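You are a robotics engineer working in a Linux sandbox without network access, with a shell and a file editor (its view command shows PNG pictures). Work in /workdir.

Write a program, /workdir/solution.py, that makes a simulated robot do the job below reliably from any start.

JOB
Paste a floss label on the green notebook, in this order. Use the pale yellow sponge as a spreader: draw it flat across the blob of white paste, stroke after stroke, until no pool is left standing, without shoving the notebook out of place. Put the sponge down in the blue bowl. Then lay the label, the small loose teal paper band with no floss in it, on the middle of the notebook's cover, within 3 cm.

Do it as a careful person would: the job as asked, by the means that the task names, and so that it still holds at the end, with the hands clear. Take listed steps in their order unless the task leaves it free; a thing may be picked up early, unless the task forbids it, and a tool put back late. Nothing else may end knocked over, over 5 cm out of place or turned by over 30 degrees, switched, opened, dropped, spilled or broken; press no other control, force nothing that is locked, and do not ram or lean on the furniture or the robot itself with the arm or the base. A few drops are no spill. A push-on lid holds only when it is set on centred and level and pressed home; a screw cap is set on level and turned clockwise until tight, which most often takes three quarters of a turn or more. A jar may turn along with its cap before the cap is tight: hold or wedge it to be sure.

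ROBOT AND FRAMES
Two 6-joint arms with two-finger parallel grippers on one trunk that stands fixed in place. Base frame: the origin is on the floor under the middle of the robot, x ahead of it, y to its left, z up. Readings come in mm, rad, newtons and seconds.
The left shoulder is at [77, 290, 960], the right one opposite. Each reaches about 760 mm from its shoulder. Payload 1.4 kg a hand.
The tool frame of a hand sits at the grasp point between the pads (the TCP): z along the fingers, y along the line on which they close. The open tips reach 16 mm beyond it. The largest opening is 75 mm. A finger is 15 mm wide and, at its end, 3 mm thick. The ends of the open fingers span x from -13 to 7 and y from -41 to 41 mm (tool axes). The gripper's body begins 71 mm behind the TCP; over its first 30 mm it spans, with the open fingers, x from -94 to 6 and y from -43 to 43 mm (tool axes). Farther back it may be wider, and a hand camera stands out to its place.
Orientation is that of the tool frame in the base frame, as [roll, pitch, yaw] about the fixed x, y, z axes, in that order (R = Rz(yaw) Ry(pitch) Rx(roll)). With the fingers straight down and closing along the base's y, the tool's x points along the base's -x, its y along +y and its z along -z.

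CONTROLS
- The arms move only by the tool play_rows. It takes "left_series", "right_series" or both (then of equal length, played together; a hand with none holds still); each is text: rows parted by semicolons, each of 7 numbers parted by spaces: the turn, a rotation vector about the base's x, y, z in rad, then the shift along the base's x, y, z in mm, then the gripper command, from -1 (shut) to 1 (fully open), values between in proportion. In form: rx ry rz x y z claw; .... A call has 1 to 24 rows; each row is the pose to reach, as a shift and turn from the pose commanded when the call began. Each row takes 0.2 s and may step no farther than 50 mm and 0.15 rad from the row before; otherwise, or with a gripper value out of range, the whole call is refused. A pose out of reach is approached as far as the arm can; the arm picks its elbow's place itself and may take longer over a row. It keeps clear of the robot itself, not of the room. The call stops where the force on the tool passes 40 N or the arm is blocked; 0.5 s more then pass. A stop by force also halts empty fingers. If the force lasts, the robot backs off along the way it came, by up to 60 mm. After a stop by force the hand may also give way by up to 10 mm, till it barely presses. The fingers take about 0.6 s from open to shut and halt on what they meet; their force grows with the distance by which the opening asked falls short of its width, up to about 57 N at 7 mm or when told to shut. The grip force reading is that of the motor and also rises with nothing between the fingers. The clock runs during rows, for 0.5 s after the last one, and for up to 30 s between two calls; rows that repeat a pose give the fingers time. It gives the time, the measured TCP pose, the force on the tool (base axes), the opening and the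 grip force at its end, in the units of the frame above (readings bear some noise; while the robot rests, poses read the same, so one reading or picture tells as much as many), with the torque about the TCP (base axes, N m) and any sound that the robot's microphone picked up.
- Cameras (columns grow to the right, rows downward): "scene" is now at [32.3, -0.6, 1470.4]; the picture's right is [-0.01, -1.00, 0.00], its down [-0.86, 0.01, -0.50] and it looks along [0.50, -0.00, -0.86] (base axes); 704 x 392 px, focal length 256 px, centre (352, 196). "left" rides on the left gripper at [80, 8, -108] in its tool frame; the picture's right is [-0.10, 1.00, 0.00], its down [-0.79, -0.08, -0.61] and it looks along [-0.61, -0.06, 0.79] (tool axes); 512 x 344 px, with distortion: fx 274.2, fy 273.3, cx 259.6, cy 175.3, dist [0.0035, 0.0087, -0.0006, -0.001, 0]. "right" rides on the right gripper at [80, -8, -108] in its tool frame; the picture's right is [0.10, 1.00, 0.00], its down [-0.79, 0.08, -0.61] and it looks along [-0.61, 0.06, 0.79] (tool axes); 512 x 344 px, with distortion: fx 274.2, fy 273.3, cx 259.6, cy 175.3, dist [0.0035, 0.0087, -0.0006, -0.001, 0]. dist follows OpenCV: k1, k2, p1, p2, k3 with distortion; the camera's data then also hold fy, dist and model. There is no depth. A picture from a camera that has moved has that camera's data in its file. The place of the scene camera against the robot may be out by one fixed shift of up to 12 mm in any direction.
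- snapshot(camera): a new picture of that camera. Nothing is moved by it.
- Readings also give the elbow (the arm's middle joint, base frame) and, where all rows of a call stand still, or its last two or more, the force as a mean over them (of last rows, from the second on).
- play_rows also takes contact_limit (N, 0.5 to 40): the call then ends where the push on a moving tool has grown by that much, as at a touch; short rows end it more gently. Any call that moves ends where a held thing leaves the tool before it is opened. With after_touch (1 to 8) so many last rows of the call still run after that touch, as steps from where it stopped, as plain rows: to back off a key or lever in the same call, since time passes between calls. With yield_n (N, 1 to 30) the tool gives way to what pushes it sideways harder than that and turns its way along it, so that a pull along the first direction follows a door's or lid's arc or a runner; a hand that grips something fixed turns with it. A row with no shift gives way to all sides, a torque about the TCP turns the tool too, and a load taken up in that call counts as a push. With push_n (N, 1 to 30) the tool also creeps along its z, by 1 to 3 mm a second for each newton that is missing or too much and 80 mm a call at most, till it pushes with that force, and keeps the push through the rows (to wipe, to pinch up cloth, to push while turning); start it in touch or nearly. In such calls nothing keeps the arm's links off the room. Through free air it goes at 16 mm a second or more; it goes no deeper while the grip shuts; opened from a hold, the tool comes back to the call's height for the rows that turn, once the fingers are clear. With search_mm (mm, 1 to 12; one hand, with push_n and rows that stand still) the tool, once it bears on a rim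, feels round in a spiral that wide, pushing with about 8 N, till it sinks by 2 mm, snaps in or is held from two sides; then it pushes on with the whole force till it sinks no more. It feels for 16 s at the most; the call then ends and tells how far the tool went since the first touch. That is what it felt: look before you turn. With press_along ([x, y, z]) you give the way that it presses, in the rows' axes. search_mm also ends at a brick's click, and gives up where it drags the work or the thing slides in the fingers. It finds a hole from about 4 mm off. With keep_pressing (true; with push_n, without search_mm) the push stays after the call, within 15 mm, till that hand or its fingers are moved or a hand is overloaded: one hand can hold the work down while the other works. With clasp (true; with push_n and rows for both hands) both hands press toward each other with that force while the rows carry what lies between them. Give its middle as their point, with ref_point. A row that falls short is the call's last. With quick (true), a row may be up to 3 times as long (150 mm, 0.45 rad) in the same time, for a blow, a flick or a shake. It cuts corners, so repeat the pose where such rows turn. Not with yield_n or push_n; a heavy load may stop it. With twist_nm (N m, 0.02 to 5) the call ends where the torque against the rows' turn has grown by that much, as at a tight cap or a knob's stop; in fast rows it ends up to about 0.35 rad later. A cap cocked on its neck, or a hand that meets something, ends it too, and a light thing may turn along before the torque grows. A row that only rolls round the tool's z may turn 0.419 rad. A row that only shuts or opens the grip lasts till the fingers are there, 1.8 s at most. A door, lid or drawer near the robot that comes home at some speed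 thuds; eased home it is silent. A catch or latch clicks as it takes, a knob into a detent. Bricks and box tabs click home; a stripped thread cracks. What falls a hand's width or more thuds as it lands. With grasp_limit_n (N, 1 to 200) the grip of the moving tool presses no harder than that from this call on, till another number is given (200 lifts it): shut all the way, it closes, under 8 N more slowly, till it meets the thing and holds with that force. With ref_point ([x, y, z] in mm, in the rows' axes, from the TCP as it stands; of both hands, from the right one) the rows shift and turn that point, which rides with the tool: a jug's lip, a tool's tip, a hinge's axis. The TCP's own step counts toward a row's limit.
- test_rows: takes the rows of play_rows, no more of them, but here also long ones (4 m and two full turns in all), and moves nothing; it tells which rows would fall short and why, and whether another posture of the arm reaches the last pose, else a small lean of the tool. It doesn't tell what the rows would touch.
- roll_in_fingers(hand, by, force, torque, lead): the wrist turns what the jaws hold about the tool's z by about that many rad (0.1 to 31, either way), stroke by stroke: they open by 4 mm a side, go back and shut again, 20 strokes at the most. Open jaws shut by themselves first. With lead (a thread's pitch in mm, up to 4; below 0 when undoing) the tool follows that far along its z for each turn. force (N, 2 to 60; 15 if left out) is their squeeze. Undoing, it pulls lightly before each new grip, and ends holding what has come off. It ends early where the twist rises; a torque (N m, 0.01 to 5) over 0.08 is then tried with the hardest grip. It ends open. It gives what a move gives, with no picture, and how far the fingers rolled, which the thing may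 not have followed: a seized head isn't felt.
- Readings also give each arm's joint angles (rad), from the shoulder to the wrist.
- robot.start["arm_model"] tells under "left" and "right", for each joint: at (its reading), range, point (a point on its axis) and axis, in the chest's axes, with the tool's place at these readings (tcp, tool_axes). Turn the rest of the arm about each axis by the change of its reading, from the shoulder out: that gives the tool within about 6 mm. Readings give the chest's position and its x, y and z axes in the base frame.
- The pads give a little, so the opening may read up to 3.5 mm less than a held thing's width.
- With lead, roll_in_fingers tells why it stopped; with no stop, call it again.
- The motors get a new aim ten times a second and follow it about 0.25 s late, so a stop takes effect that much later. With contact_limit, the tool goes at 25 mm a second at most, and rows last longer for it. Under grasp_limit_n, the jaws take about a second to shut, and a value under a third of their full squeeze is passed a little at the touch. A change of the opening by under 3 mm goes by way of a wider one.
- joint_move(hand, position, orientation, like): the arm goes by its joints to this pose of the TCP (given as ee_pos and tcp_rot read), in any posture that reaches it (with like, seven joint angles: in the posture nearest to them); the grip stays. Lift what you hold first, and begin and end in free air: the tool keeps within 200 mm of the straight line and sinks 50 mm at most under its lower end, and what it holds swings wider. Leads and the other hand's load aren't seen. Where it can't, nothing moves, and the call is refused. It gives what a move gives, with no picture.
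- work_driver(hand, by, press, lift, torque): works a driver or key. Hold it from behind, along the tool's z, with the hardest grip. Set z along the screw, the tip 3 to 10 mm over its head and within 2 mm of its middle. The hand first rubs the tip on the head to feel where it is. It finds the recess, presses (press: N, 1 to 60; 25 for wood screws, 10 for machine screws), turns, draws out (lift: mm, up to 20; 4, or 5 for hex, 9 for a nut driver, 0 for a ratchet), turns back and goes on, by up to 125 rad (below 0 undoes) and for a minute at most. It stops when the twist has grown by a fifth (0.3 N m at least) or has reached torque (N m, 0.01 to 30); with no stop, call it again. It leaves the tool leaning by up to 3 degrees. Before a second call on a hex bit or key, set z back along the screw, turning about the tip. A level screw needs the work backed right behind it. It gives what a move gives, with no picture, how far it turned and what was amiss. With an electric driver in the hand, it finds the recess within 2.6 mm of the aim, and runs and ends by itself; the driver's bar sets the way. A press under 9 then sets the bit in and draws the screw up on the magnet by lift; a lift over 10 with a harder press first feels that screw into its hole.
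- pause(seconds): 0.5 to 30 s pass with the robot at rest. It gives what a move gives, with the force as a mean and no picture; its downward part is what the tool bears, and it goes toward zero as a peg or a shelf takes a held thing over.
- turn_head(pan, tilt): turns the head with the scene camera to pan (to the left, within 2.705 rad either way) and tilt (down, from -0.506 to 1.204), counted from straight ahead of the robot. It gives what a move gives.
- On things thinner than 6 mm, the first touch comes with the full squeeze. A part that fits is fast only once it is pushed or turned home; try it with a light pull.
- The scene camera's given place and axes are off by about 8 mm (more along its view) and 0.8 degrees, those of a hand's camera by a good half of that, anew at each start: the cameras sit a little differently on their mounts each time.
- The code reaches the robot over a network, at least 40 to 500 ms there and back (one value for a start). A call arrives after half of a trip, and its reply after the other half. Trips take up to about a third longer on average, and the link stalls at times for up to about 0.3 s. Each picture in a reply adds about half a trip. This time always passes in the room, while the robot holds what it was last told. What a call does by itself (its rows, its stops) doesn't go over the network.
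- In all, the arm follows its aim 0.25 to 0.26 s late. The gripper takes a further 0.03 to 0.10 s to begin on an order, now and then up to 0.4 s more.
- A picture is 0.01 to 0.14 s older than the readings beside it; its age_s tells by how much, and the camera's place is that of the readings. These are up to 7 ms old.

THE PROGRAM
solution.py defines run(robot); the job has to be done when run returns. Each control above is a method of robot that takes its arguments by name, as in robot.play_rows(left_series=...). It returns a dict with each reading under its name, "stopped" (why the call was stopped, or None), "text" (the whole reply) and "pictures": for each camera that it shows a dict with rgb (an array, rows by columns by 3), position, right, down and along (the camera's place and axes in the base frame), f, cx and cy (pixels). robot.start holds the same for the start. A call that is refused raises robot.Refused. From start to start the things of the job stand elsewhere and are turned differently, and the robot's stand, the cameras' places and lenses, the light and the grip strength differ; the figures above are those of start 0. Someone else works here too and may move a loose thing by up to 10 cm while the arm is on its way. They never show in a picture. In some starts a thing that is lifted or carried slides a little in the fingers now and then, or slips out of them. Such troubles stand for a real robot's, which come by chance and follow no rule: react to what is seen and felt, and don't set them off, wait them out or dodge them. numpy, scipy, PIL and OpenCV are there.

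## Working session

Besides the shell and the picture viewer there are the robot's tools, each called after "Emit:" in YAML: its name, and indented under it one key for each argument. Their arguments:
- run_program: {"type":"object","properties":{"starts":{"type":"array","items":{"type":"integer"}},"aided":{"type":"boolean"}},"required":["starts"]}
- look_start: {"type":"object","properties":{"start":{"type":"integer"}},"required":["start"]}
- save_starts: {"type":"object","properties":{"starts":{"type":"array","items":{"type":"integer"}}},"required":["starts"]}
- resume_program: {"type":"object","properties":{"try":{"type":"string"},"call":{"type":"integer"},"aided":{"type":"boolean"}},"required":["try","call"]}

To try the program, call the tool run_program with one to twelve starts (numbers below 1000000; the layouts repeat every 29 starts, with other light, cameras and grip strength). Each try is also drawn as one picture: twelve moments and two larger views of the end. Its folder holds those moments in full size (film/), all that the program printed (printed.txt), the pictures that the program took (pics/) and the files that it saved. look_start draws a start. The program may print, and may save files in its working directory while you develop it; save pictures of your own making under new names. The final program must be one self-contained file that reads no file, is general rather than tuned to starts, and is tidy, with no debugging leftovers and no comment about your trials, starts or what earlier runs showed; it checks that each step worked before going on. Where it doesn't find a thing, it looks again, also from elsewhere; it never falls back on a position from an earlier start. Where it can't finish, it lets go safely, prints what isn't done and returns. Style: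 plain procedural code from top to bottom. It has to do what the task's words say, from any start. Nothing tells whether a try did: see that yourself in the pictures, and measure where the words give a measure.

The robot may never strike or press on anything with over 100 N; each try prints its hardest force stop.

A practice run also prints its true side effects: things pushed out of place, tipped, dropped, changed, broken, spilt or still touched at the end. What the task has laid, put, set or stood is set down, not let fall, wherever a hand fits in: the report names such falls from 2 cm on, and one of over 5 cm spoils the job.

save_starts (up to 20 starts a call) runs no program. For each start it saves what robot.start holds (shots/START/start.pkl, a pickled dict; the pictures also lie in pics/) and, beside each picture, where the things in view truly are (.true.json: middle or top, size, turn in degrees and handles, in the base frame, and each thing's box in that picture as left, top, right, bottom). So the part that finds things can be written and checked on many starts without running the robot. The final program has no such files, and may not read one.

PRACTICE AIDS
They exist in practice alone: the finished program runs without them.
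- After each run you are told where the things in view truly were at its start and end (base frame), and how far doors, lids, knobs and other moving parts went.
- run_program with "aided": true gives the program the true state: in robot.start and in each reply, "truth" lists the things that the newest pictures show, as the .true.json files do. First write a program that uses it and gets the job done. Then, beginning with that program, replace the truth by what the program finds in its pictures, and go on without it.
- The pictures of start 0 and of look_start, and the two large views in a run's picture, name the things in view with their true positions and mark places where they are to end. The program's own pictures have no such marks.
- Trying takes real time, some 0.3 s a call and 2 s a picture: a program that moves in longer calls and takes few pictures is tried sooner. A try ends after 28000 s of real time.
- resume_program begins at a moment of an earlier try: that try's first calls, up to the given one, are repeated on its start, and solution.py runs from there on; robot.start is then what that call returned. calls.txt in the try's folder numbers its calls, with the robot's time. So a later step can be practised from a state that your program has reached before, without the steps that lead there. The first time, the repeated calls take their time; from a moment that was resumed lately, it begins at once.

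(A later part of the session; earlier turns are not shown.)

View /workdir/pics/h.png

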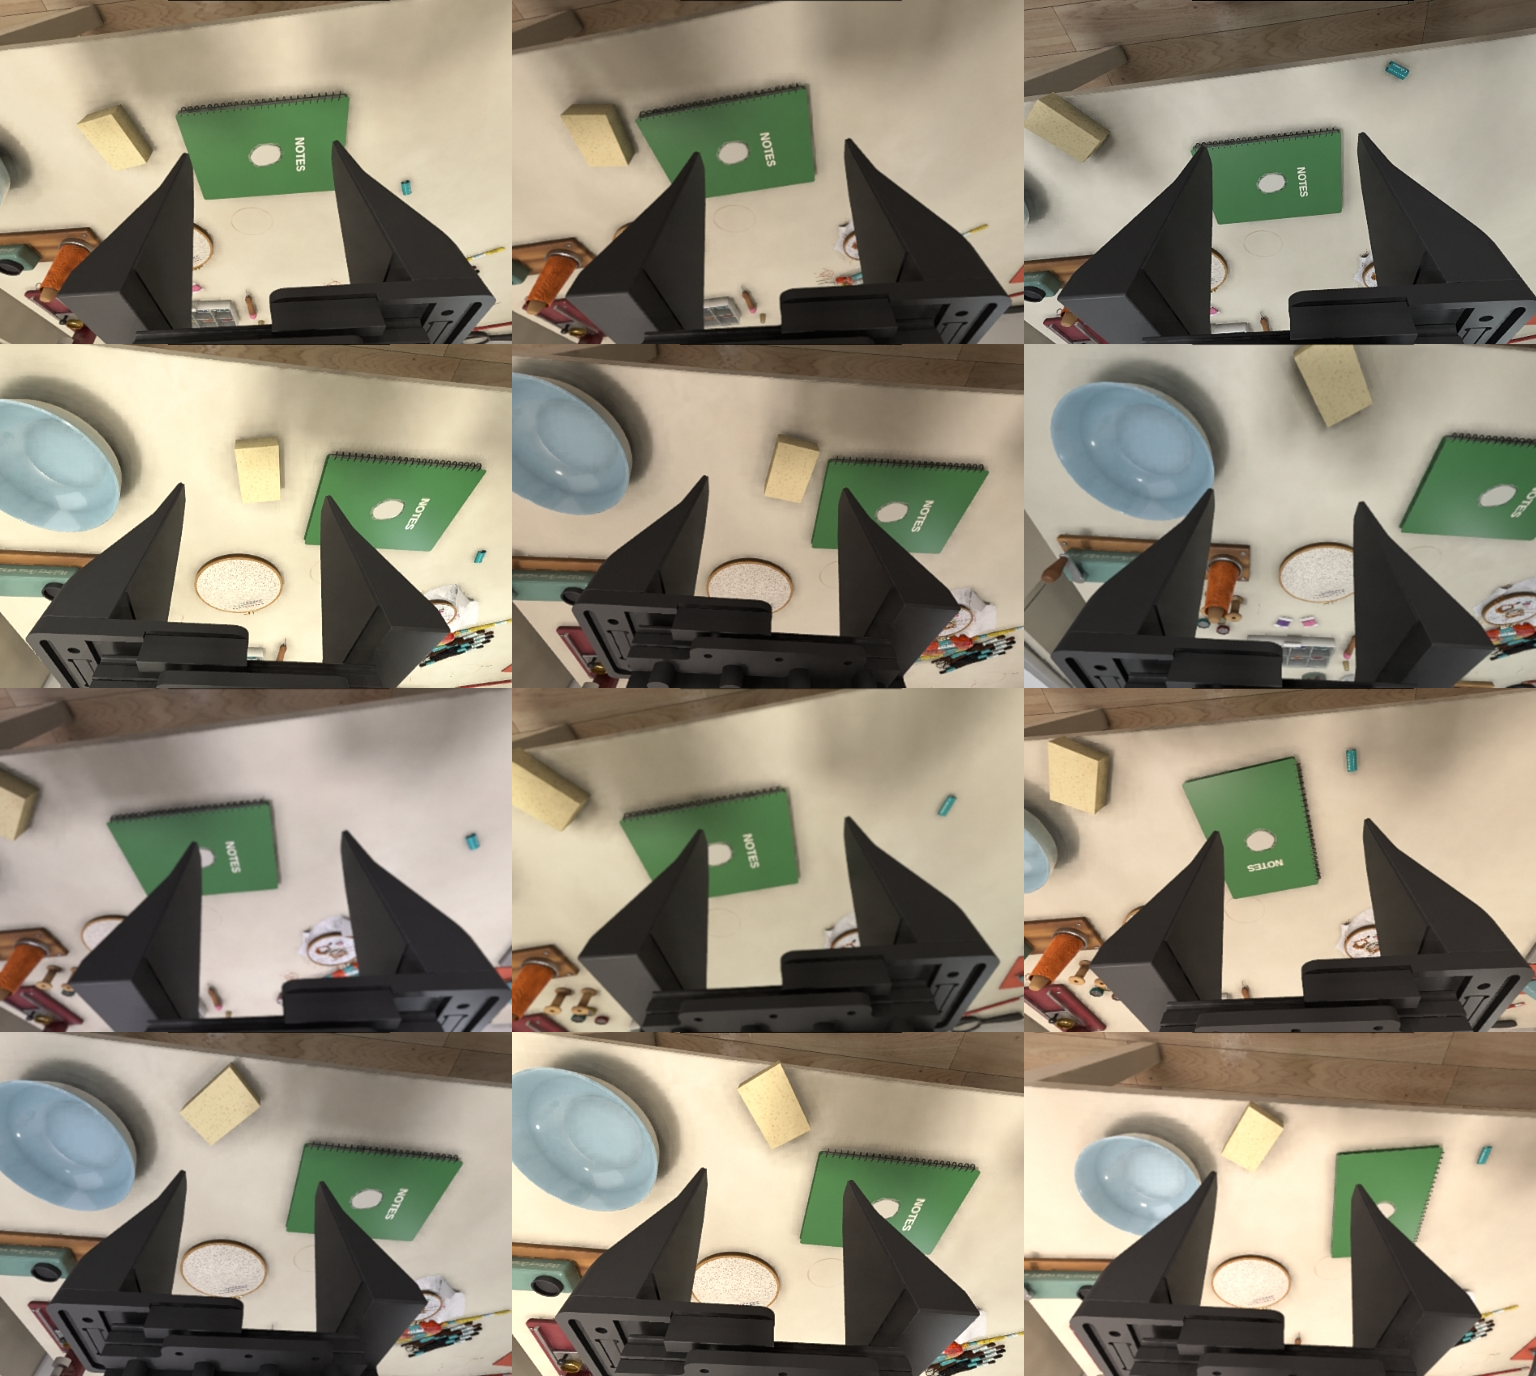

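```bash
mkdir -p /workdir/dev; cd /workdir; cat > dev/lib0.py <<'E'
import numpy as np, cv2, pickle
from scipy.spatial.transform import Rotation as Rot
LOG=[]
S={}
def note(r,tag):
    S.update({k:v for k,v in r.items() if k not in('pictures',)})
    LOG.append((tag,{k:v for k,v in r.items()}))
    return r
def dump():
    pickle.dump(LOG,open('log.pkl','wb'))
def pos(h): return np.array(S[h+'_ee_pos'],float)
def rot(h): return Rot.from_euler('xyz',S[h+'_tcp_rot']).as_matrix()
def down(yaw=0.,lean=0.):
    return Rot.from_euler('z',yaw).as_matrix()@Rot.from_euler('y',lean).as_matrix()@np.diag([-1.,1,-1])
GRIP={'left':1.,'right':1.}
def rows(h,p,R,g,step=40,turn=.12,hold=0,n=None):
    d=np.array(p,float)-pos(h); w=Rot.from_matrix(R@rot(h).T).as_rotvec() if R is not None else np.zeros(3)
    if n is None: n=int(max(1,np.ceil(np.linalg.norm(d)/step),np.ceil(np.linalg.norm(w)/turn)))
    fr=[(i+1)/n for i in range(n)]+[1]*hold
    return ';'.join(' '.join('%.4f'%v for v in [*(w*f),*(d*f),g]) for f in fr)
def show(h,tag=''):
    print(tag,'t',S['t'],h,S[h+'_ee_pos'],np.round(np.degrees(Rot.from_matrix(rot(h)@down().T).as_rotvec()),1),'F',S[h+'_wrist_force'],'T',S[h+'_ft_torque'],'gap',S[h+'_finger_gap'],S[h+'_gripper_force'],S['stopped'])
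def move(robot,h,p,R=None,g=None,step=40,hold=0,tag='',**kw):
    if g is not None: GRIP[h]=g
    r=note(robot.play_rows(**{h+'_series':rows(h,p,R,GRIP[h],step,hold=hold)},**kw),tag)
    show(h,tag+' ->'+str(np.round(p,1)))
    return r
def rel(robot,h,ds,g=None,tag='',**kw):
    if g is not None: GRIP[h]=g
    s=';'.join('0 0 0 %.3f %.3f %.3f %.3f'%(*d,GRIP[h]) for d in ds)
    r=note(robot.play_rows(**{h+'_series':s},**kw),tag)
    show(h,tag)
    return r
def snap(robot,c,tag=''):
    return note(robot.snapshot(camera=c),tag)['pictures'][c]
def truth(name):
    for tag,r in LOG[::-1]:
        t=r.get('truth')
        if t is None: continue
        th=t['things'] if isinstance(t,dict) and 'things' in t else t
        for x in th:
            if x['name']==name and 'centre' in x: return x
E
cat > dev/e1.py <<'E'
def run(robot):
    note(robot.start,'start')
    print(robot.start['truth'])
    n=14
    r=note(robot.play_rows(left_series=rows('left',[250,480,1010],down(.3),1,n=n),right_series=rows('right',[250,-480,1010],down(-.3),1,n=n)),'park')
    print(r['text']); print(r.keys(), r['pictures'].keys())
    r=note(robot.turn_head(pan=0,tilt=1.0),'head'); print(r['text'],r['pictures'].keys())
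    r=note(robot.snapshot(camera='scene'),'scene'); print(r['text'],r.keys())
    nb=np.array(truth('pattern notebook')['centre'])
    for h in ['right','left']:
        for d,yaw,lean in [((-60,0,200),0,0),((-40,0,130),0,0),((0,0,130),0,0.3),((0,40,130),-.8,0),((0,-40,130),.8,0),((-20,0,70),0,0)]:
            move(robot,h,nb+d,down(yaw,lean),tag='go')
            move(robot,h,nb+d,down(yaw,lean),tag='fix')
            snap(robot,h,'nb')
        move(robot,h,nb+(-40,0,200),down(),g=-1,hold=3)
        snap(robot,h,'shut')
        move(robot,h,nb+(-40,0,200),down(),g=0,hold=3)
        snap(robot,h,'half')
        move(robot,h,[250,480 if h=='left' else -480,1010],down(),g=1)
    dump()
E
cat dev/lib0.py dev/e1.py > solution.py
```

```text
(no output)
```

Emit:
run_program:
  starts: [0,1,4]
  aided: true

```text
start 0: the program ran to its end; ended at 58 s after 49 calls; force stops 0; side effects: none; picture: runs/004_start0/film.png
truly, at the start (base frame, mm): dabbing sponge middle [485.0, -141.0, 774.0]; water bowl top [563.0, -369.0, 765.0], turned 86.0 degrees; pattern notebook middle [540.0, 50.0, 766.0], turned 0.0 degrees; water bowl middle [563.0, -369.0, 788.0], turned 86.0 degrees
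truly, at the end (base frame, mm): dabbing sponge middle [485.0, -141.0, 774.0]; water bowl top [563.0, -369.0, 765.0], turned 86.0 degrees; empty skein band middle [451.0, 246.0, 763.0], turned 25.0 degrees; pattern notebook middle [540.0, 50.0, 766.0], turned 0.0 degrees; water bowl middle [563.0, -369.0, 788.0], turned 86.0 degrees
truly, parts that move: practice hoop screw turns from -360 (shut) to 0 (open) degrees: 0 at the start, 0 to 0 on the way, 0 at the end
836.] t 23.9 right [443.7, -52.5, 933.6] [ 1.8 -2.5 -4.7] F [-2.5, -1.5, -0.4] T [-0.02, 0.04, 0.02] gap 75.1 0.0 None
 ->[500.  50. 966.] t 26.1 right [444.6, -50.8, 927.7] [ 1.6 -2.3 -4.6] F [2.6, 0.5, 0.5] T [0.0, -0.02, 0.02] gap 0.1 40.1 None
 ->[500.  50. 966.] t 28.3 right [444.2, -49.8, 929.7] [ 1.7 -2.2 -4.6] F [-4.7, -3.3, -1.9] T [0.02, 0.02, 0.03] gap 37.9 0.1 None
 ->[ 250 -480 1010] t 32.2 right [248.8, -477.8, 1007.3] [-0.4  0.  -0.1] F [-3.1, 3.0, -2.8] T [-0.06, 0.0, -0.03] gap 75.1 0.0 None
go ->[480.  50. 966.] t 35.2 left [423.0, 151.9, 979.5] [-0.4 -0.7  3.7] F [-6.1, 2.5, -3.3] T [0.01, 0.0, -0.06] gap 75.3 0.1 None
fix ->[480.  50. 966.] t 36.4 left [427.3, 144.3, 975.8] [-0.3 -0.6  3.9] F [-5.1, 1.4, -2.7] T [-0.04, -0.04, -0.02] gap 75.3 0.0 None
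go ->[500.  50. 896.] t 38.0 left [437.1, 129.7, 961.1] [-0.3 -0.4  3.2] F [-7.9, 4.2, -3.8] T [0.03, 0.01, 0.04] gap 75.3 0.1 None
fix ->[500.  50. 896.] t 39.1 left [447.4, 117.6, 950.6] [-0.5 -1.   2.6] F [-10.8, 5.2, -4.6] T [0.05, -0.02, 0.06] gap 75.3 0.1 None
go ->[540.  50. 896.] t 40.7 left [448.6, 117.1, 949.3] [-0.5 -1.   2.6] F [-12.8, 5.4, -4.3] T [0.03, -0.09, -0.03] gap 75.3 0.1 None
fix ->[540.  50. 896.] t 41.8 left [449.0, 115.7, 947.2] [-0.4 -0.8  2.5] F [-5.6, 2.7, -1.5] T [0.01, 0.05, 0.0] gap 75.3 0.1 None
go ->[540.  90. 896.] t 43.4 left [453.1, 115.4, 941.6] [-0.7 -0.9 -0.1] F [-6.1, 3.2, -0.8] T [0.02, 0.0, 0.02] gap 75.3 0.0 None
fix ->[540.  90. 896.] t 44.5 left [459.2, 113.3, 933.0] [-0.6 -1.2 -3.5] F [7.6, -2.8, 1.9] T [0.03, 0.04, 0.05] gap 75.3 0.0 None
go ->[540.  10. 896.] t 46.3 left [463.3, 107.8, 932.5] [-1.2 -1.8 -0.8] F [2.1, -0.2, 1.5] T [0.03, 0.04, -0.01] gap 75.3 0.1 None
fix ->[540.  10. 896.] t 47.4 left [465.5, 105.2, 930.7] [-1.3 -1.9  0.8] F [3.9, -0.8, 2.5] T [-0.01, 0.04, 0.0] gap 75.3 0.0 None
go ->[520.  50. 836.] t 49.1 left [471.3, 97.0, 915.4] [-1.3 -1.7  0.8] F [-6.6, 3.0, -2.4] T [0.0, 0.02, 0.04] gap 75.3 0.1 None
fix ->[520.  50. 836.] t 50.2 left [474.2, 92.6, 905.5] [-1.1 -1.4  0.7] F [-5.7, 3.4, -2.3] T [-0.01, 0.02, -0.04] gap 75.3 0.1 None
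 ->[500.  50. 966.] t 52.0 left [476.4, 90.7, 900.9] [-1.2 -1.5  0.7] F [9.2, -2.8, 2.1] T [0.02, 0.06, -0.08] gap 0.0 38.6 None
 ->[500.  50. 966.] t 54.2 left [475.9, 89.6, 904.8] [-1.2 -1.7  0.7] F [1.7, -0.6, -0.1] T [-0.03, 0.02, -0.02] gap 37.9 0.0 None
 ->[ 250  480 1010] t 58.0 left [250.7, 476.1, 1007.7] [-0.  -0.   0.2] F [-3.6, -4.9, -3.9] T [0.07, -0.06, 0.07] gap 75.1 0.0 None

start 1: the program ran to its end; ended at 41 s after 49 calls; force stops 0; side effects: none; picture: runs/004_start1/film.png
truly, at the start (base frame, mm): dabbing sponge middle [432.0, -203.0, 774.0]; water bowl top [514.0, -400.0, 765.0], turned -155.0 degrees; empty skein band middle [432.0, 453.0, 763.0], turned 115.0 degrees; pattern notebook middle [497.0, 63.0, 766.0], turned -97.0 degrees; water bowl middle [514.0, -400.0, 788.0], turned -155.0 degrees; floss cone middle [665.0, -320.0, 824.0], turned -90.0 degrees
truly, at the end (base frame, mm): dabbing sponge middle [432.0, -203.0, 774.0]; water bowl top [514.0, -400.0, 765.0], turned -155.0 degrees; empty skein band middle [432.0, 453.0, 763.0], turned 115.0 degrees; pattern notebook middle [497.0, 63.0, 766.0], turned -97.0 degrees; water bowl middle [514.0, -400.0, 788.0], turned -155.0 degrees; winder crank middle [634.0, -530.0, 823.0], turned to 0.0 degrees (shut 0.0, open 360.0)
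truly, parts that move: winder crank turns from 0 (shut) to 360 (open) degrees: 0 at the start, 0 to 0 on the way, 0 at the end; practice hoop screw turns from -360 (shut) to 0 (open) degrees: 0 at the start, 0 to 0 on the way, 0 at the end; hoop thumb screw turns from -360 (shut) to 360 (open) degrees: -0 at the start, -0 to -0 on the way, -0 at the end
 63. 836.] t 16.4 right [425.3, -11.4, 918.9] [ 1.9 -1.5 -2.5] F [-2.7, -2.9, -0.1] T [0.0, 0.04, -0.01] gap 75.1 0.0 None
 ->[457.  63. 966.] t 17.7 right [425.4, -10.5, 919.0] [ 1.8 -1.6 -2.4] F [-4.3, -3.3, -0.6] T [-0.02, 0.05, -0.04] gap 0.0 43.6 None
 ->[457.  63. 966.] t 18.6 right [425.9, -8.4, 918.8] [ 2.1 -1.8 -2.4] F [-4.0, -4.1, -1.6] T [-0.01, 0.03, -0.01] gap 38.0 0.1 None
 ->[ 250 -480 1010] t 21.8 right [250.0, -476.5, 1006.3] [-0.5 -0.3 -0.1] F [-4.0, 4.2, -4.2] T [-0.08, -0.03, -0.07] gap 75.0 0.0 None
go ->[437.  63. 966.] t 24.6 left [419.0, 109.3, 969.2] [-0.8 -0.7  1.7] F [-3.3, 2.4, -0.2] T [-0.01, 0.01, -0.09] gap 74.9 0.0 None
fix ->[437.  63. 966.] t 25.4 left [419.9, 105.7, 967.5] [-0.7 -0.4  1.6] F [-4.0, 2.6, -2.6] T [-0.03, -0.02, 0.02] gap 74.9 0.1 None
go ->[457.  63. 896.] t 26.6 left [456.0, 61.2, 896.6] [-0.1 -0.1  0.2] F [-2.6, 1.9, 0.0] T [-0.02, 0.05, -0.03] gap 74.9 0.1 None
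fix ->[457.  63. 896.] t 27.3 left [456.4, 62.1, 891.1] [ 0.1  0.1 -0.2] F [6.0, -3.9, 1.8] T [-0.05, 0.05, 0.04] gap 74.9 0.1 None
go ->[497.  63. 896.] t 28.2 left [456.4, 62.3, 890.9] [ 0.1  0.2 -0.2] F [2.3, -0.9, 0.0] T [-0.02, 0.03, -0.01] gap 74.9 0.0 None
fix ->[497.  63. 896.] t 28.9 left [456.6, 62.9, 890.8] [ 0.1  0.2 -0.1] F [2.1, -2.4, 0.2] T [0.01, 0.03, 0.01] gap 74.9 0.1 None
go ->[497. 103. 896.] t 30.0 left [459.8, 67.9, 893.0] [-0.1 -0.3 -6.5] F [-2.7, 1.8, -0.9] T [-0.01, 0.01, 0.06] gap 74.9 0.1 None
fix ->[497. 103. 896.] t 30.9 left [461.0, 71.1, 893.6] [ -0.1  -0.4 -10. ] F [-3.1, 1.3, 0.5] T [0.03, -0.01, 0.03] gap 74.9 0.1 None
go ->[497.  23. 896.] t 31.9 left [463.0, 66.9, 892.3] [-0.3 -0.7 -4.1] F [-0.2, 0.2, 0.4] T [-0.03, -0.01, -0.03] gap 74.9 0.1 None
fix ->[497.  23. 896.] t 32.9 left [466.3, 62.7, 893.5] [-0.6 -1.1  1.8] F [-0.4, -1.0, 0.4] T [0.0, 0.05, -0.01] gap 74.9 0.1 None
go ->[477.  63. 836.] t 34.2 left [477.0, 62.8, 837.7] [-0.2 -0.4  0.8] F [4.4, -3.0, 0.7] T [0.01, 0.03, 0.03] gap 74.9 0.1 None
fix ->[477.  63. 836.] t 34.9 left [477.8, 63.5, 835.0] [ 0.2  0.2 -0.1] F [1.1, -1.2, 0.5] T [0.0, 0.03, 0.09] gap 74.9 0.1 None
 ->[457.  63. 966.] t 36.5 left [467.1, 67.3, 863.5] [ 0.7  1.2 -0.2] F [3.1, -0.6, -1.5] T [0.0, -0.03, 0.0] gap 0.1 42.1 None
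 ->[457.  63. 966.] t 37.8 left [465.4, 67.7, 875.7] [0.3 0.5 0.1] F [1.8, -0.5, -1.6] T [-0.02, 0.0, 0.03] gap 38.0 0.1 None
 ->[ 250  480 1010] t 41.1 left [247.5, 475.8, 1018.9] [ 0.3 -0.4  0.2] F [-3.6, -4.0, -3.5] T [0.11, 0.01, 0.08] gap 75.2 0.0 None

start 4: the program ran to its end; ended at 59 s after 49 calls; force stops 0; side effects: none; picture: runs/004_start4/film.png
truly, at the start (base frame, mm): dabbing sponge middle [394.0, -89.0, 774.0]; water bowl top [400.0, -322.0, 765.0], turned 159.0 degrees; empty skein band middle [531.0, 306.0, 763.0], turned 179.0 degrees; pattern notebook middle [440.0, 100.0, 766.0], turned 0.0 degrees; water bowl middle [400.0, -322.0, 788.0], turned 159.0 degrees; floss cone middle [615.0, -270.0, 824.0], turned -90.0 degrees; practice hoop middle [640.0, -98.0, 765.0], turned -70.0 degrees; winder chuck middle [615.0, -380.0, 806.0], turned to 0.0 degrees (shut 0.0, open 360.0)
truly, at the end (base frame, mm): dabbing sponge middle [394.0, -89.0, 774.0]; water bowl top [400.0, -322.0, 765.0], turned 159.0 degrees; empty skein band middle [531.0, 306.0, 763.0], turned 179.0 degrees; pattern notebook middle [440.0, 100.0, 766.0], turned 0.0 degrees; water bowl middle [400.0, -322.0, 788.0], turned 159.0 degrees; winder crank middle [584.0, -480.0, 823.0], turned to 0.0 degrees (shut 0.0, open 360.0); winder chuck middle [615.0, -380.0, 806.0], turned to 0.0 degrees (shut 0.0, open 360.0)
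truly, parts that move: winder chuck turns from 0 (shut) to 360 (open) degrees: 0 at the start, 0 to 0 on the way, 0 at the end; winder crank turns from 0 (shut) to 360 (open) degrees: 0 at the start, 0 to 0 on the way, 0 at the end; practice hoop screw turns from -360 (shut) to 0 (open) degrees: 0 at the start, 0 to 0 on the way, 0 at the end; hoop thumb screw turns from -360 (shut) to 360 (open) degrees: -0 at the start, -0 to -0 on the way, -0 at the end
2.1 right [387.0, 42.7, 907.3] [ 1.8 -1.  -0.8] F [-7.0, -6.1, -2.2] T [-0.05, 0.01, 0.04] gap 75.0 0.1 None
 ->[400. 100. 966.] t 24.1 right [387.0, 45.3, 904.4] [ 2.  -1.3 -0.6] F [-7.1, -6.1, -2.0] T [0.02, -0.05, -0.02] gap 0.0 40.8 None
 ->[400. 100. 966.] t 25.5 right [387.4, 46.3, 907.7] [ 2.2 -1.5 -0.7] F [-1.9, -2.4, -1.1] T [0.03, -0.01, 0.04] gap 37.8 0.2 None
 ->[ 250 -480 1010] t 29.5 right [246.5, -479.0, 1006.2] [-0.5  0.  -0.4] F [-4.2, 4.1, -3.8] T [-0.07, -0.05, -0.07] gap 75.0 0.2 None
go ->[380. 100. 966.] t 32.5 left [378.8, 100.9, 967.1] [-0.6  0.3 -0.4] F [-9.5, 4.8, -4.0] T [-0.08, -0.05, 0.03] gap 75.2 0.0 None
fix ->[380. 100. 966.] t 33.5 left [381.3, 100.1, 966.2] [-0.1  0.1 -0. ] F [-4.6, 2.9, -1.6] T [-0.03, -0.01, -0.06] gap 75.2 0.0 None
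go ->[400. 100. 896.] t 35.0 left [401.0, 95.4, 899.2] [-0.3 -0.3  0.3] F [-2.8, 1.1, -0.1] T [0.01, 0.06, 0.01] gap 75.2 0.1 None
fix ->[400. 100. 896.] t 36.0 left [400.3, 100.6, 893.9] [ 0.3 -0.  -0. ] F [2.9, -2.1, 1.1] T [-0.01, 0.08, 0.09] gap 75.2 0.0 None
go ->[440. 100. 896.] t 37.6 left [423.2, 101.3, 896.7] [ 0.6  9.2 -0.3] F [-4.5, 0.8, 0.2] T [0.06, -0.02, 0.04] gap 75.2 0.1 None
fix ->[440. 100. 896.] t 38.6 left [422.0, 102.0, 894.9] [ 0.6  9.4 -0.1] F [0.7, -1.1, 1.4] T [0.03, -0.01, 0.04] gap 75.2 0.1 None
go ->[440. 140. 896.] t 41.1 left [438.7, 140.8, 888.1] [  0.    1.3 -45.6] F [10.8, -4.9, 0.3] T [-0.05, 0.06, 0.04] gap 75.2 0.0 None
fix ->[440. 140. 896.] t 42.2 left [439.7, 140.9, 895.3] [ -0.1   0.2 -45.8] F [9.6, -5.1, 1.0] T [0.03, 0.05, 0.07] gap 75.2 0.1 None
go ->[440.  60. 896.] t 46.2 left [441.6, 60.6, 896.1] [ 1.3 -0.2 45.4] F [5.2, -3.3, 0.1] T [-0.04, 0.01, -0.08] gap 75.2 0.0 None
fix ->[440.  60. 896.] t 47.1 left [439.3, 60.0, 895.9] [ 0.1 -0.  45.7] F [7.9, -2.6, 0.6] T [0.05, 0.03, -0.04] gap 75.2 0.2 None
go ->[420. 100. 836.] t 49.7 left [421.7, 97.8, 842.8] [-0.8 -0.3  0.6] F [4.4, -2.0, 1.4] T [0.04, 0.05, 0.03] gap 75.2 0.2 None
fix ->[420. 100. 836.] t 50.7 left [420.3, 100.6, 839.3] [-0.2 -0.2 -0.1] F [4.6, -2.9, 0.8] T [0.01, 0.05, 0.09] gap 75.2 0.0 None
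 ->[400. 100. 966.] t 53.3 left [398.4, 102.4, 953.5] [ 0.6  1.4 -0.5] F [1.1, 0.0, -2.8] T [-0.02, -0.02, -0.03] gap 0.0 41.8 None
 ->[400. 100. 966.] t 55.2 left [400.1, 99.1, 967.2] [ 0.  -0.  -0.1] F [1.2, 0.2, -0.2] T [-0.02, -0.04, 0.0] gap 38.2 0.0 None
 ->[ 250  480 1010] t 58.6 left [248.0, 478.5, 1014.8] [ 0.2 -0.6  0.6] F [-3.1, -2.4, -3.7] T [0.06, -0.02, 0.04] gap 74.9 0.0 None
```

```bash
cd /workdir; ls runs/004_start0 runs/004_start0/pics | head -80; head -c 6000 runs/004_start0/printed.txt; head -20 runs/004_start0/calls.txt | cut -c1-200
```

```text
runs/004_start0:
calls.txt
film
film.png
log.pkl
pics
printed.txt
solution.py

runs/004_start0/pics:
000_left.json
000_left.png
000_right.json
000_right.png
000_scene.json
000_scene.png
003_scene.json
003_scene.png
006_right.json
006_right.png
010_right.json
010_right.png
013_right.json
013_right.png
017_right.json
017_right.png
020_right.json
020_right.png
024_right.json
024_right.png
026_right.json
026_right.png
029_right.json
029_right.png
034_left.json
034_left.png
037_left.json
037_left.png
041_left.json
041_left.png
044_left.json
044_left.png
048_left.json
048_left.png
051_left.json
051_left.png
054_left.json
054_left.png
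056_left.json
056_left.png
[{'name': 'dabbing sponge', 'centre': [485.0, -141.0, 774.0], 'corners': [[525.0, -153.0, 770.0], [511.0, -108.0, 779.0], [444.0, -130.0, 778.0], [458.0, -174.0, 769.0]], 'top_z': 788.0}, {'name': 'water bowl', 'top': [563.0, -369.0, 765.0], 'size': [73.0, 73.0], 'yaw': 86.0}, {'name': 'pattern notebook', 'centre': [540.0, 50.0, 766.0], 'size': [155.0, 210.0, 13.0], 'yaw': 0.0, 'tilt': 0, 'foot_top_z': [760.0, 773.0]}, {'name': 'water bowl', 'centre': [563.0, -369.0, 788.0], 'size': [156.0, 152.0, 56.0], 'yaw': 86.0, 'tilt': 0, 'foot_top_z': [760.0, 816.0]}]
t: 3.5
left_ee_pos: [249.9, 479.2, 1009.5]
left_tcp_rot: [-3.142, 0.002, -2.841]
left_wrist_force: [3.1, 1.5, 1.4]
left_ft_torque: [-0.06, -0.01, 0.01]
left_finger_gap: 75.3
left_gripper_force: 0.0
left_joint angles: [-0.691, 0.115, 0.0, 1.587, 1.438, 1.571, -0.391]
left_elbow: [101.9, 331.4, 1225.6]
right_ee_pos: [249.7, -479.1, 1009.7]
right_tcp_rot: [3.142, -0.004, 2.854]
right_wrist_force: [-3.3, 5.2, -3.0]
right_ft_torque: [-0.09, 0.0, 0.07]
right_finger_gap: 75.1
right_gripper_force: 0.1
right_joint angles: [-0.689, 0.117, 0.0, 1.585, 1.443, 1.573, -0.401]
right_elbow: [97.2, -329.7, 1221.3]
left joints allow a turn about the tool's z of: [1.745, -2.618]
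right joints allow a turn about the tool's z of: [2.618, -1.745]
chest position: [0.1, -0.2, 960.0]
chest axes: [[1.0, 0.0, 0.0], [0.0, 1.0, 0.0], [0.0, 0.0, 1.0]]
head pan, tilt: [-0.009, 1.042]
dict_keys(['stopped', 'text', 't', 'left_ee_pos', 'left_tcp_rot', 'left_wrist_force', 'left_ft_torque', 'left_finger_gap', 'left_gripper_force', 'left_joint angles', 'left_elbow', 'right_ee_pos', 'right_tcp_rot', 'right_wrist_force', 'right_ft_torque', 'right_finger_gap', 'right_gripper_force', 'right_joint angles', 'right_elbow', "left joints allow a turn about the tool's z of", "right joints allow a turn about the tool's z of", 'chest position', 'chest axes', 'head pan, tilt', 'truth', 'pictures']) dict_keys([])
t: 4.9
left_ee_pos: [249.9, 479.2, 1009.4]
left_tcp_rot: [-3.142, 0.002, -2.841]
left_wrist_force: [-0.3, -0.3, -0.2]
left_ft_torque: [-0.02, -0.04, 0.0]
left_finger_gap: 75.3
left_gripper_force: 0.1
left_joint angles: [-0.691, 0.115, 0.0, 1.587, 1.438, 1.571, -0.391]
left_elbow: [101.9, 331.4, 1225.6]
right_ee_pos: [249.8, -479.3, 1009.7]
right_tcp_rot: [3.142, -0.004, 2.854]
right_wrist_force: [-3.3, 3.1, -2.0]
right_ft_torque: [-0.04, 0.01, 0.01]
right_finger_gap: 75.1
right_gripper_force: 0.0
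right_joint angles: [-0.689, 0.117, 0.0, 1.583, 1.443, 1.573, -0.401]
right_elbow: [97.2, -329.7, 1221.3]
chest position: [0.1, -0.2, 960.0]
chest axes: [[1.0, 0.0, 0.0], [0.0, 1.0, 0.0], [0.0, 0.0, 1.0]]
head pan, tilt: [0.0, 1.0] dict_keys([])
taken dict_keys(['stopped', 'text', 'taken', 'truth', 'pictures'])
go ->[480.  50. 966.] t 8.6 right [409.3, -111.5, 980.0] [ 0.8 -1.  -5.5] F [-7.2, -3.8, -2.9] T [0.0, -0.02, 0.04] gap 75.1 0.1 None
fix ->[480.  50. 966.] t 9.7 right [411.4, -106.8, 977.8] [ 0.8 -1.  -5.6] F [-4.3, -3.1, -1.9] T [0.06, -0.03, 0.06] gap 75.1 0.1 None
go ->[500.  50. 896.] t 11.3 right [418.9, -92.2, 968.3] [ 0.8 -1.1 -5.1] F [-3.7, -1.0, -1.3] T [-0.01, 0.01, -0.04] gap 75.1 0.1 None
fix ->[500.  50. 896.] t 12.4 right [423.4, -82.8, 961.6] [ 0.8 -1.2 -4.4] F [-4.8, -3.1, -1.6] T [0.01, 0.0, 0.06] gap 75.1 0.0 None
go ->[540.  50. 896.] t 14.1 right [423.9, -81.9, 960.5] [ 0.9 -1.1 -4.4] F [-5.3, -3.0, -2.5] T [0.01, 0.03, 0.05] gap 75.1 0.1 None
fix ->[540.  50. 896.] t 15.2 right [424.4, -80.1, 959.1] [ 0.8 -1.2 -4.4] F [-4.0, -2.4, -0.7] T [-0.04, 0.04, 0.07] gap 75.1 0.0 None
go ->[540.  90. 896.] t 16.9 right [429.3, -72.5, 954.3] [ 1.  -1.4 -6.4] F [-3.0, -1.6, -1.1] T [0.01, 0.01, 0.01] gap 75.1 0.0 None
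fix ->[540.  90. 896.] t 18.0 right [430.0, -70.3, 952.3] [ 1.  -1.4 -7.5] F [-5.3, -4.5, -3.0] T [0.01, 0.04, 0.04] gap 75.1 0.0 None
go ->[540.  10. 896.] t 19.7 right [434.6, -66.4, 949.8] [ 1.4 -1.9 -6.8] F [6.2, 2.6, 2.9] T [-0.02, 0.05, -0.08] gap 75.1 0.1 None
fix ->[540.  10. 896.] t 20.7 right [435.9, -65.6, 948.0] [ 1.5 -2.2 -5.8] F [-3.8, -3.0, -2.4] T [0.02, -0.05, -0.02] gap 75.1 0.0 None
go ->[520.  50. 836.] t 22.7 right [439.7, -59.3, 939.4] [ 1.5 -2.1 -5.2] F [-11.5, -7.9, -3.8] T [0.02, -0.08, 0.03] gap 75.1 0.1 None
fix ->[520.  50. 836.] t 23.9 right [443.7, -52.5, 933.6] [ 1.8 -2.5 -4.7] F [-2.5, -1.5, -0.4] T [-0.02, 0.04, 0.02] gap 75.1 0.0 None
 ->[500.  50. 966.] t 26.1 right [444.6, -50.8, 927.7] [ 1.6 -2.3 -4.6] F [2.6, 0.5, 0.5] T [0.0, -0.02, 0.02] gap 0.1 40.1 None
 ->[500.  50. 966.] t 28.3 right [444.2, -49.8, 929.7] [ 1.7 -2.2 -4.6] F [-4.7, -3.3, -1.9] T [0.02, 0.02, 0.03] gap 37.9 0.1 None
 ->[ 250 -480 1010] t 32.2 right [248.8, -477.8, 1007.3] [-0.4  0.  -0.1] F [-3.1, 3.0, -2.8] T [-0.06, 0.0, -0.03] gap 75.1 0.0 None
go ->[480.  50. 966.] t 35.2 left [423.0, 151.9, 979.5] [-0.4 -0.7  3.7] F [-6.1, 2.5, -3.3] T [0.01, 0.0, -0.06] gap 75.3 0.1 None
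fix ->[480.  50. 966.] t 36.4 left [427.3, 144.3, 975.8] [-0.3 -0.6  3.9] F [-5.1, 1.4, -2.7] T [-0.04, -0.04, -0.02] gap 75.3 0.0 None
go ->[500.  50. 896.] t 38.0 left [437.1, 129.7, 961.1] [-0.3 -0.4  3.2] F [-7.9, 4.2, -3.8] T [0.03, 0.01, 0.04] gap 75.3 0.1 None
fix ->[500.  50. 896.] t 39.1 left [447.4, 117.6, 950.6] [-0.5 -1.   2.6] F [-10.8, 5.2, -4.6] T [0.05, -0.02, 0.06] gap 75.3 0.1 None
go ->[540.  50. 896.] t 40.7 left [448.6, 117.1, 949.3] [-0.5 -1.   2.6] F [-12.8, 5.4, -4.3] T [0.03, -0.09, -0.03] gap 75.3 0.1 None
fix ->[540.  50. 896.] t 41.8 left [449.0, 115.7, 947.2] [-0.4 -0.8  2.5] F [-5.6, 2.7, -1.5] T [0.01, 0.05, 0.0] gap 75.3 0.1 None
go ->[540.  90. 896.] t 43.4 left [453.1, 115.4, 941.6] [-0.7 -0.9 -0.1] F [-6.1, 3.2, -0.8] T [0.02, 0.0, 0.02] gap 75.3 0.0 None
fix ->[540.  90. 896.] t 44.5 left [459.2, 113.3, 933.0] [-0.6 -1.2 -3.5] F [7.6, -2.8, 1.9] T [0.03, 0.04, 0.05] gap 75.3 0.0 None
go ->[540.  10. 896.] t 46.3 left [463.3, 107.8, 932.5] [-1.2 -1.8 -0.8] F [2.1, -0.2, 1.5] T [0.03, 0.04, -0.01] gap 75.3 0.1 None
fix ->[540.  10. 896.]1 3.5 s play_rows
2 4.9 s turn_head
3 5.3 s snapshot
4 8.6 s play_rows
5 9.7 s play_rows
6 10.1 s snapshot
7 11.3 s play_rows
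8 12.4 s play_rows
9 12.8 s snapshot
10 14.1 s play_rows
11 15.2 s play_rows
12 15.6 s snapshot
13 16.9 s play_rows
14 18.0 s play_rows
15 18.4 s snapshot
16 19.7 s play_rows
17 20.7 s play_rows
18 21.2 s snapshot
19 22.7 s play_rows
20 23.9 s play_rows
```

View /workdir/runs/004_start0/film.png

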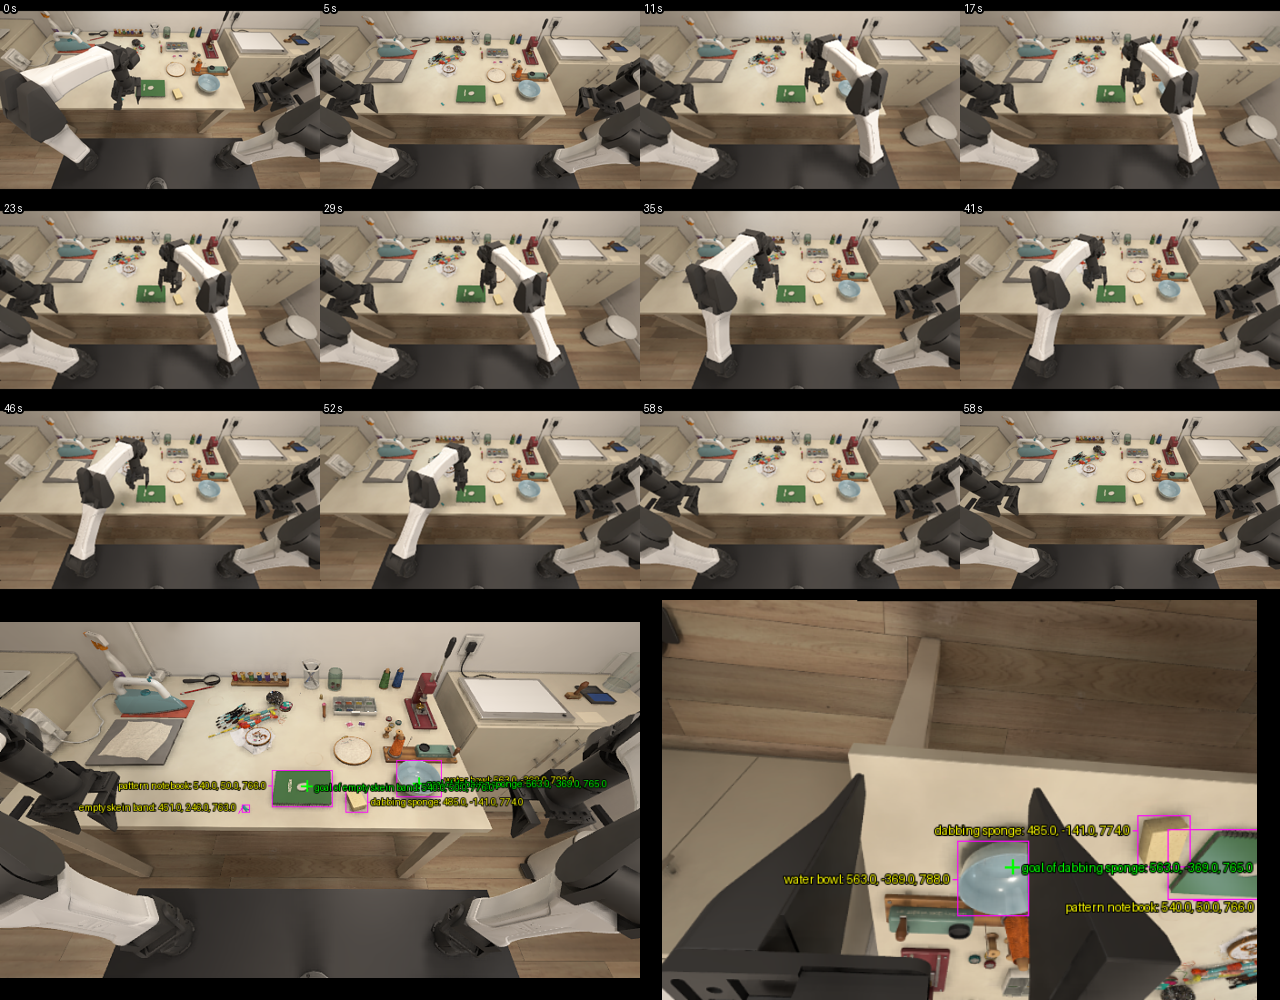

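```bash
cd /workdir; cat > dev/kin.py <<'E'
import numpy as np, pickle
from scipy.spatial.transform import Rotation as Rot
from scipy.optimize import least_squares
def rv(v): return Rot.from_rotvec(v).as_matrix()
def fk(m,q):
    R=np.eye(3); t=np.zeros(3)
    for a,p,d in zip(m['axis'],m['point'],np.array(q)-m['at']):
        a=np.array(a); p=np.array(p)
        if np.linalg.norm(a)<.5: continue
        Q=rv(a/np.linalg.norm(a)*d)
        t=t+R@(p-Q@p); R=R@Q
    return R@m['tcp']+t+[0,0,960], R@np.array(m['tool_axes']).T
def ik(m,p,R,q0=None,margin=0.):
    idx=[0,1,3,4,5,6]; rg=np.array(m['range'])[idx]
    q=np.array(m['at'] if q0 is None else q0,float)
    def f(x):
        q[idx]=x; a,B=fk(m,q); return np.r_[a-p,300*Rot.from_matrix(B@R.T).as_rotvec()]
    lo=rg[:,0]+margin; hi=rg[:,1]-margin
    s=least_squares(f,np.clip(q[idx],lo+1e-3,hi-1e-3),bounds=(lo,hi))
    q[idx]=s.x
    return q,np.linalg.norm(s.fun)
E
cat > dev/t1.py <<'E'
import sys; sys.path.insert(0,'dev')
from kin import *
L=pickle.load(open('runs/004_start0/log.pkl','rb'))
M=L[0][1]['arm_model']
for tag,r in L[::4]:
    for h in ['right']:
        if h+'_ee_pos' in r:
            p,R=fk(M[h],r[h+'_joint angles']); print(np.round(p-r[h+'_ee_pos'],1),np.round(np.degrees(Rot.from_matrix(R@Rot.from_euler('xyz',r[h+'_tcp_rot']).as_matrix().T).as_rotvec()),2),r[h+'_joint angles'])
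print([r['text'] for t,r in L if t=='go'][2][:300])
m=M['right']
D=np.diag([-1.,1,-1])
for z in [775,795,850,900,950,1000]:
  o=[]
  for r in [250,300,400,450,500,550,600,650,700]:
    for lean in range(0,70,2):
        q,e=ik(m,[60+r,-300,z],rv([0,-np.radians(lean),0])@D,margin=.1)
        if e<.5 and q[3]>.45: break
    o.append(f'{r}:{lean}')
  print(z,o)
E
python3 dev/t1.py
```

```text
[ 0.3 -0.2  0.3] [ 0.   -0.15 -0.03] [-0.634, 0.08, 0.0, 1.63, 1.422, 1.583, -0.63]
[ 0.3 -0.3 -0.1] [-0.02 -0.04 -0.03] [0.436, 0.663, 0.0, 0.937, 1.52, 1.567, 0.532]
[0.1 0.1 0.3] [ 0.   -0.04 -0.03] [0.483, 0.794, 0.0, 0.785, 1.536, 1.569, 0.56]
[-0.3  0.   0.1] [-0.03  0.05  0.07] [0.499, 0.873, 0.0, 0.691, 1.538, 1.567, 0.616]
[-0.  -0.1 -0.3] [-0.04  0.04 -0.  ] [0.517, 0.951, 0.0, 0.613, 1.525, 1.567, 0.6]
[-0.3  0.1 -0.2] [-0.05  0.01  0.  ] [0.522, 0.969, 0.0, 0.595, 1.529, 1.567, 0.602]
[ 0.2  0.2 -0.2] [0.06 0.04 0.09] [-0.649, 0.079, 0.0, 1.635, 1.422, 1.576, -0.649]
[-0.2 -0.2 -0.1] [ 0.02 -0.01 -0.02] [-0.651, 0.079, 0.0, 1.634, 1.422, 1.576, -0.649]
[-0.3 -0.1 -0.2] [ 0.02 -0.01 -0.02] [-0.651, 0.079, 0.0, 1.634, 1.422, 1.576, -0.649]
t: 14.1
left_ee_pos: [249.9, 479.3, 1009.5]
left_tcp_rot: [-3.142, 0.002, -2.841]
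left_wrist_force: [0.6, -0.6, -1.5]
left_ft_torque: [0.04, -0.01, 0.01]
left_finger_gap: 75.3
left_gripper_force: 0.0
left_joint angles: [-0.693, 0.115, 0.0, 1.587, 1.438, 1.571, -0.391]
left_elbow: [101.9, 331.4, 1225
775 ['250:0', '300:0', '400:0', '450:0', '500:4', '550:16', '600:28', '650:40', '700:54']
795 ['250:0', '300:0', '400:0', '450:0', '500:4', '550:16', '600:28', '650:40', '700:54']
850 ['250:0', '300:0', '400:0', '450:0', '500:8', '550:20', '600:30', '650:42', '700:56']
900 ['250:0', '300:0', '400:0', '450:2', '500:12', '550:22', '600:34', '650:46', '700:58']
950 ['250:0', '300:0', '400:2', '450:8', '500:16', '550:28', '600:38', '650:50', '700:62']
1000 ['250:0', '300:0', '400:10', '450:16', '500:24', '550:34', '600:44', '650:54', '700:66']
```

```bash
cd /workdir; python3 -c "
from PIL import Image
import glob
f=sorted(glob.glob('runs/004_start4/pics/*_left.png'))[1:]+sorted(glob.glob('runs/004_start4/pics/*_right.png'))[-3:]
print(f)
W=Image.new('RGB',(512*3,344*4))
for i,s in enumerate(f):
    W.paste(Image.open(s),(512*(i%3),344*((i//3))))
W.save('pics/h.png')
"
```

```text
['runs/004_start4/pics/033_left.png', 'runs/004_start4/pics/037_left.png', 'runs/004_start4/pics/040_left.png', 'runs/004_start4/pics/044_left.png', 'runs/004_start4/pics/048_left.png', 'runs/004_start4/pics/051_left.png', 'runs/004_start4/pics/054_left.png', 'runs/004_start4/pics/056_left.png', 'runs/004_start4/pics/023_right.png', 'runs/004_start4/pics/026_right.png', 'runs/004_start4/pics/028_right.png']
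```

View /workdir/pics/h.png

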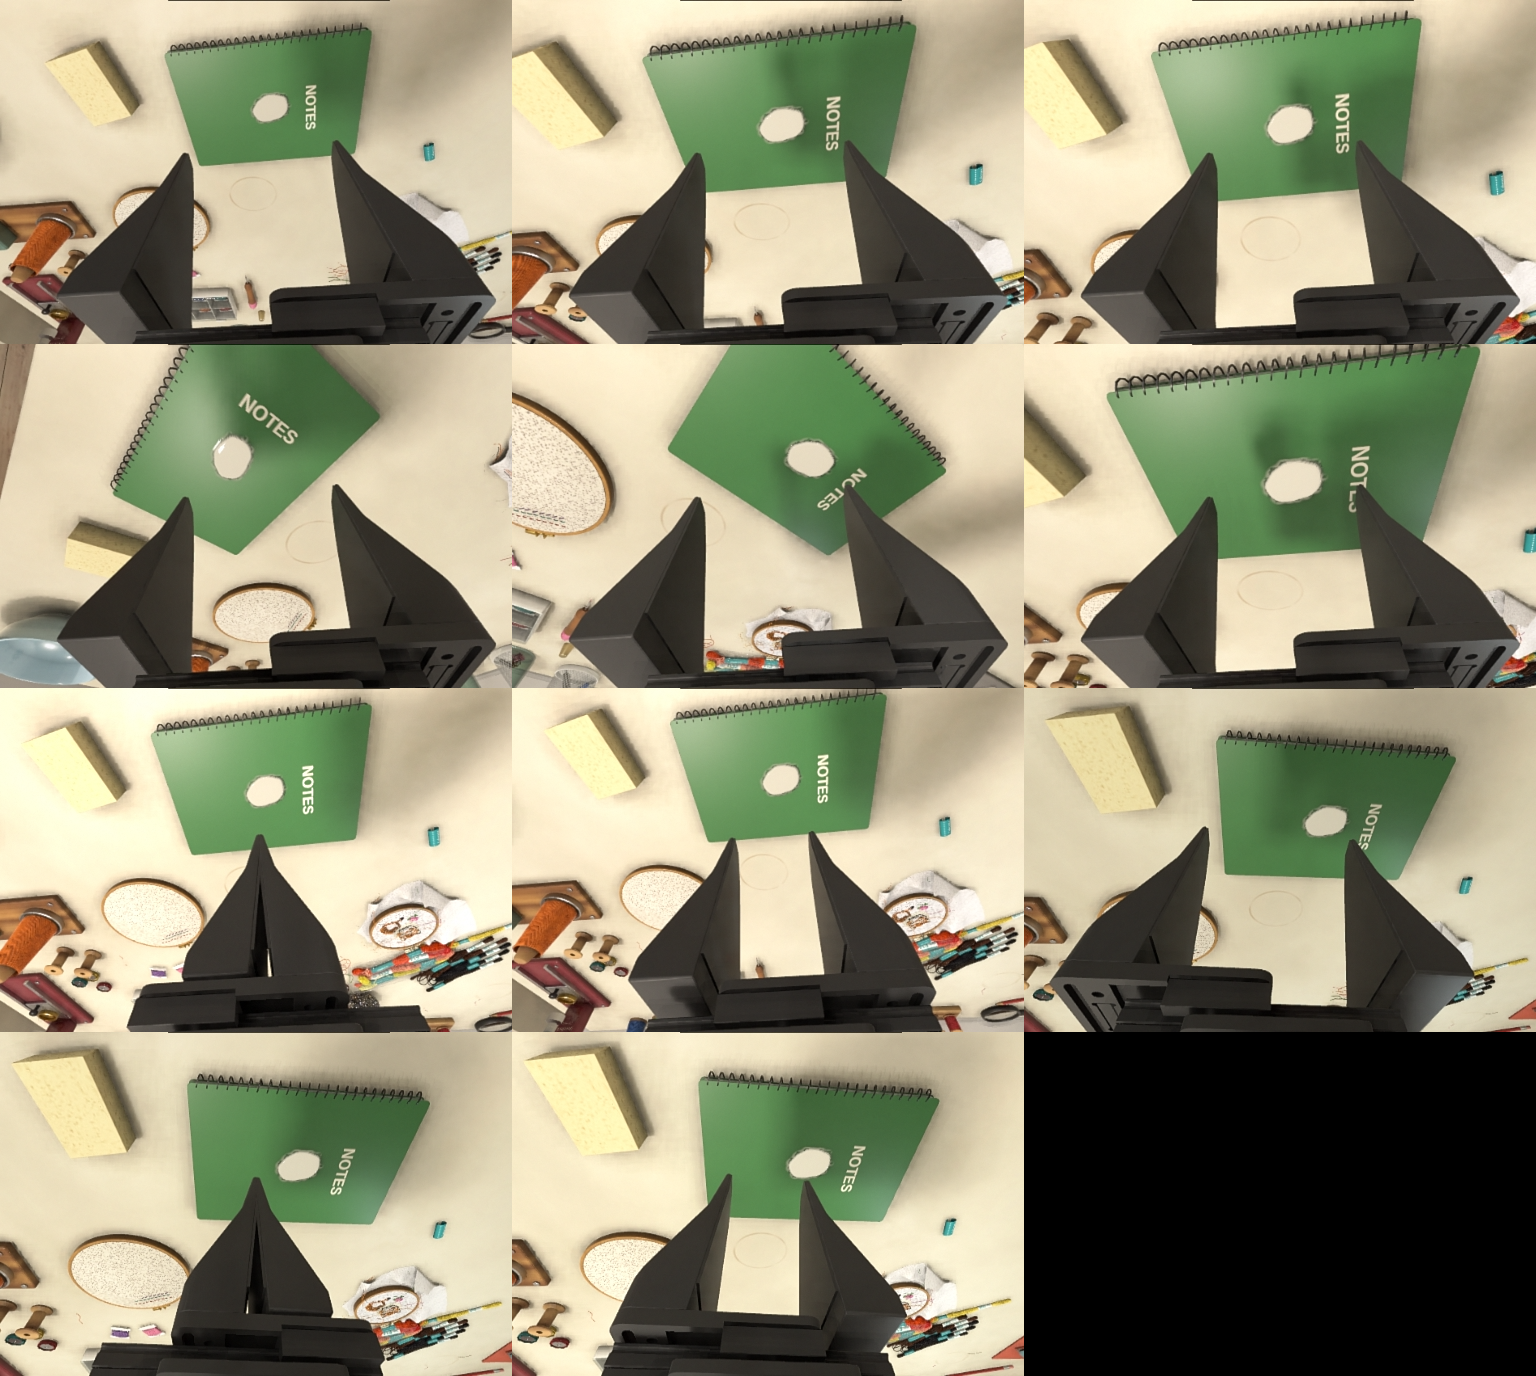

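```bash
cd /workdir; python3 -c "
from PIL import Image
W=Image.new('RGB',(1600,1400))
a=Image.open('runs/004_start4/pics/051_left.png').crop((70,0,470,230)).resize((1600,920),Image.BICUBIC)
W.paste(a,(0,0))
W.paste(Image.open('runs/004_start4/pics/040_left.png').crop((440,150,510,210)).resize((560,480),Image.BICUBIC),(0,920))
W.paste(Image.open('runs/004_start4/pics/003_scene.png').crop((200,100,520,250)).resize((1024,480),Image.BICUBIC),(570,920))
W.save('pics/h.png')
"
```

```text
(no output)
```

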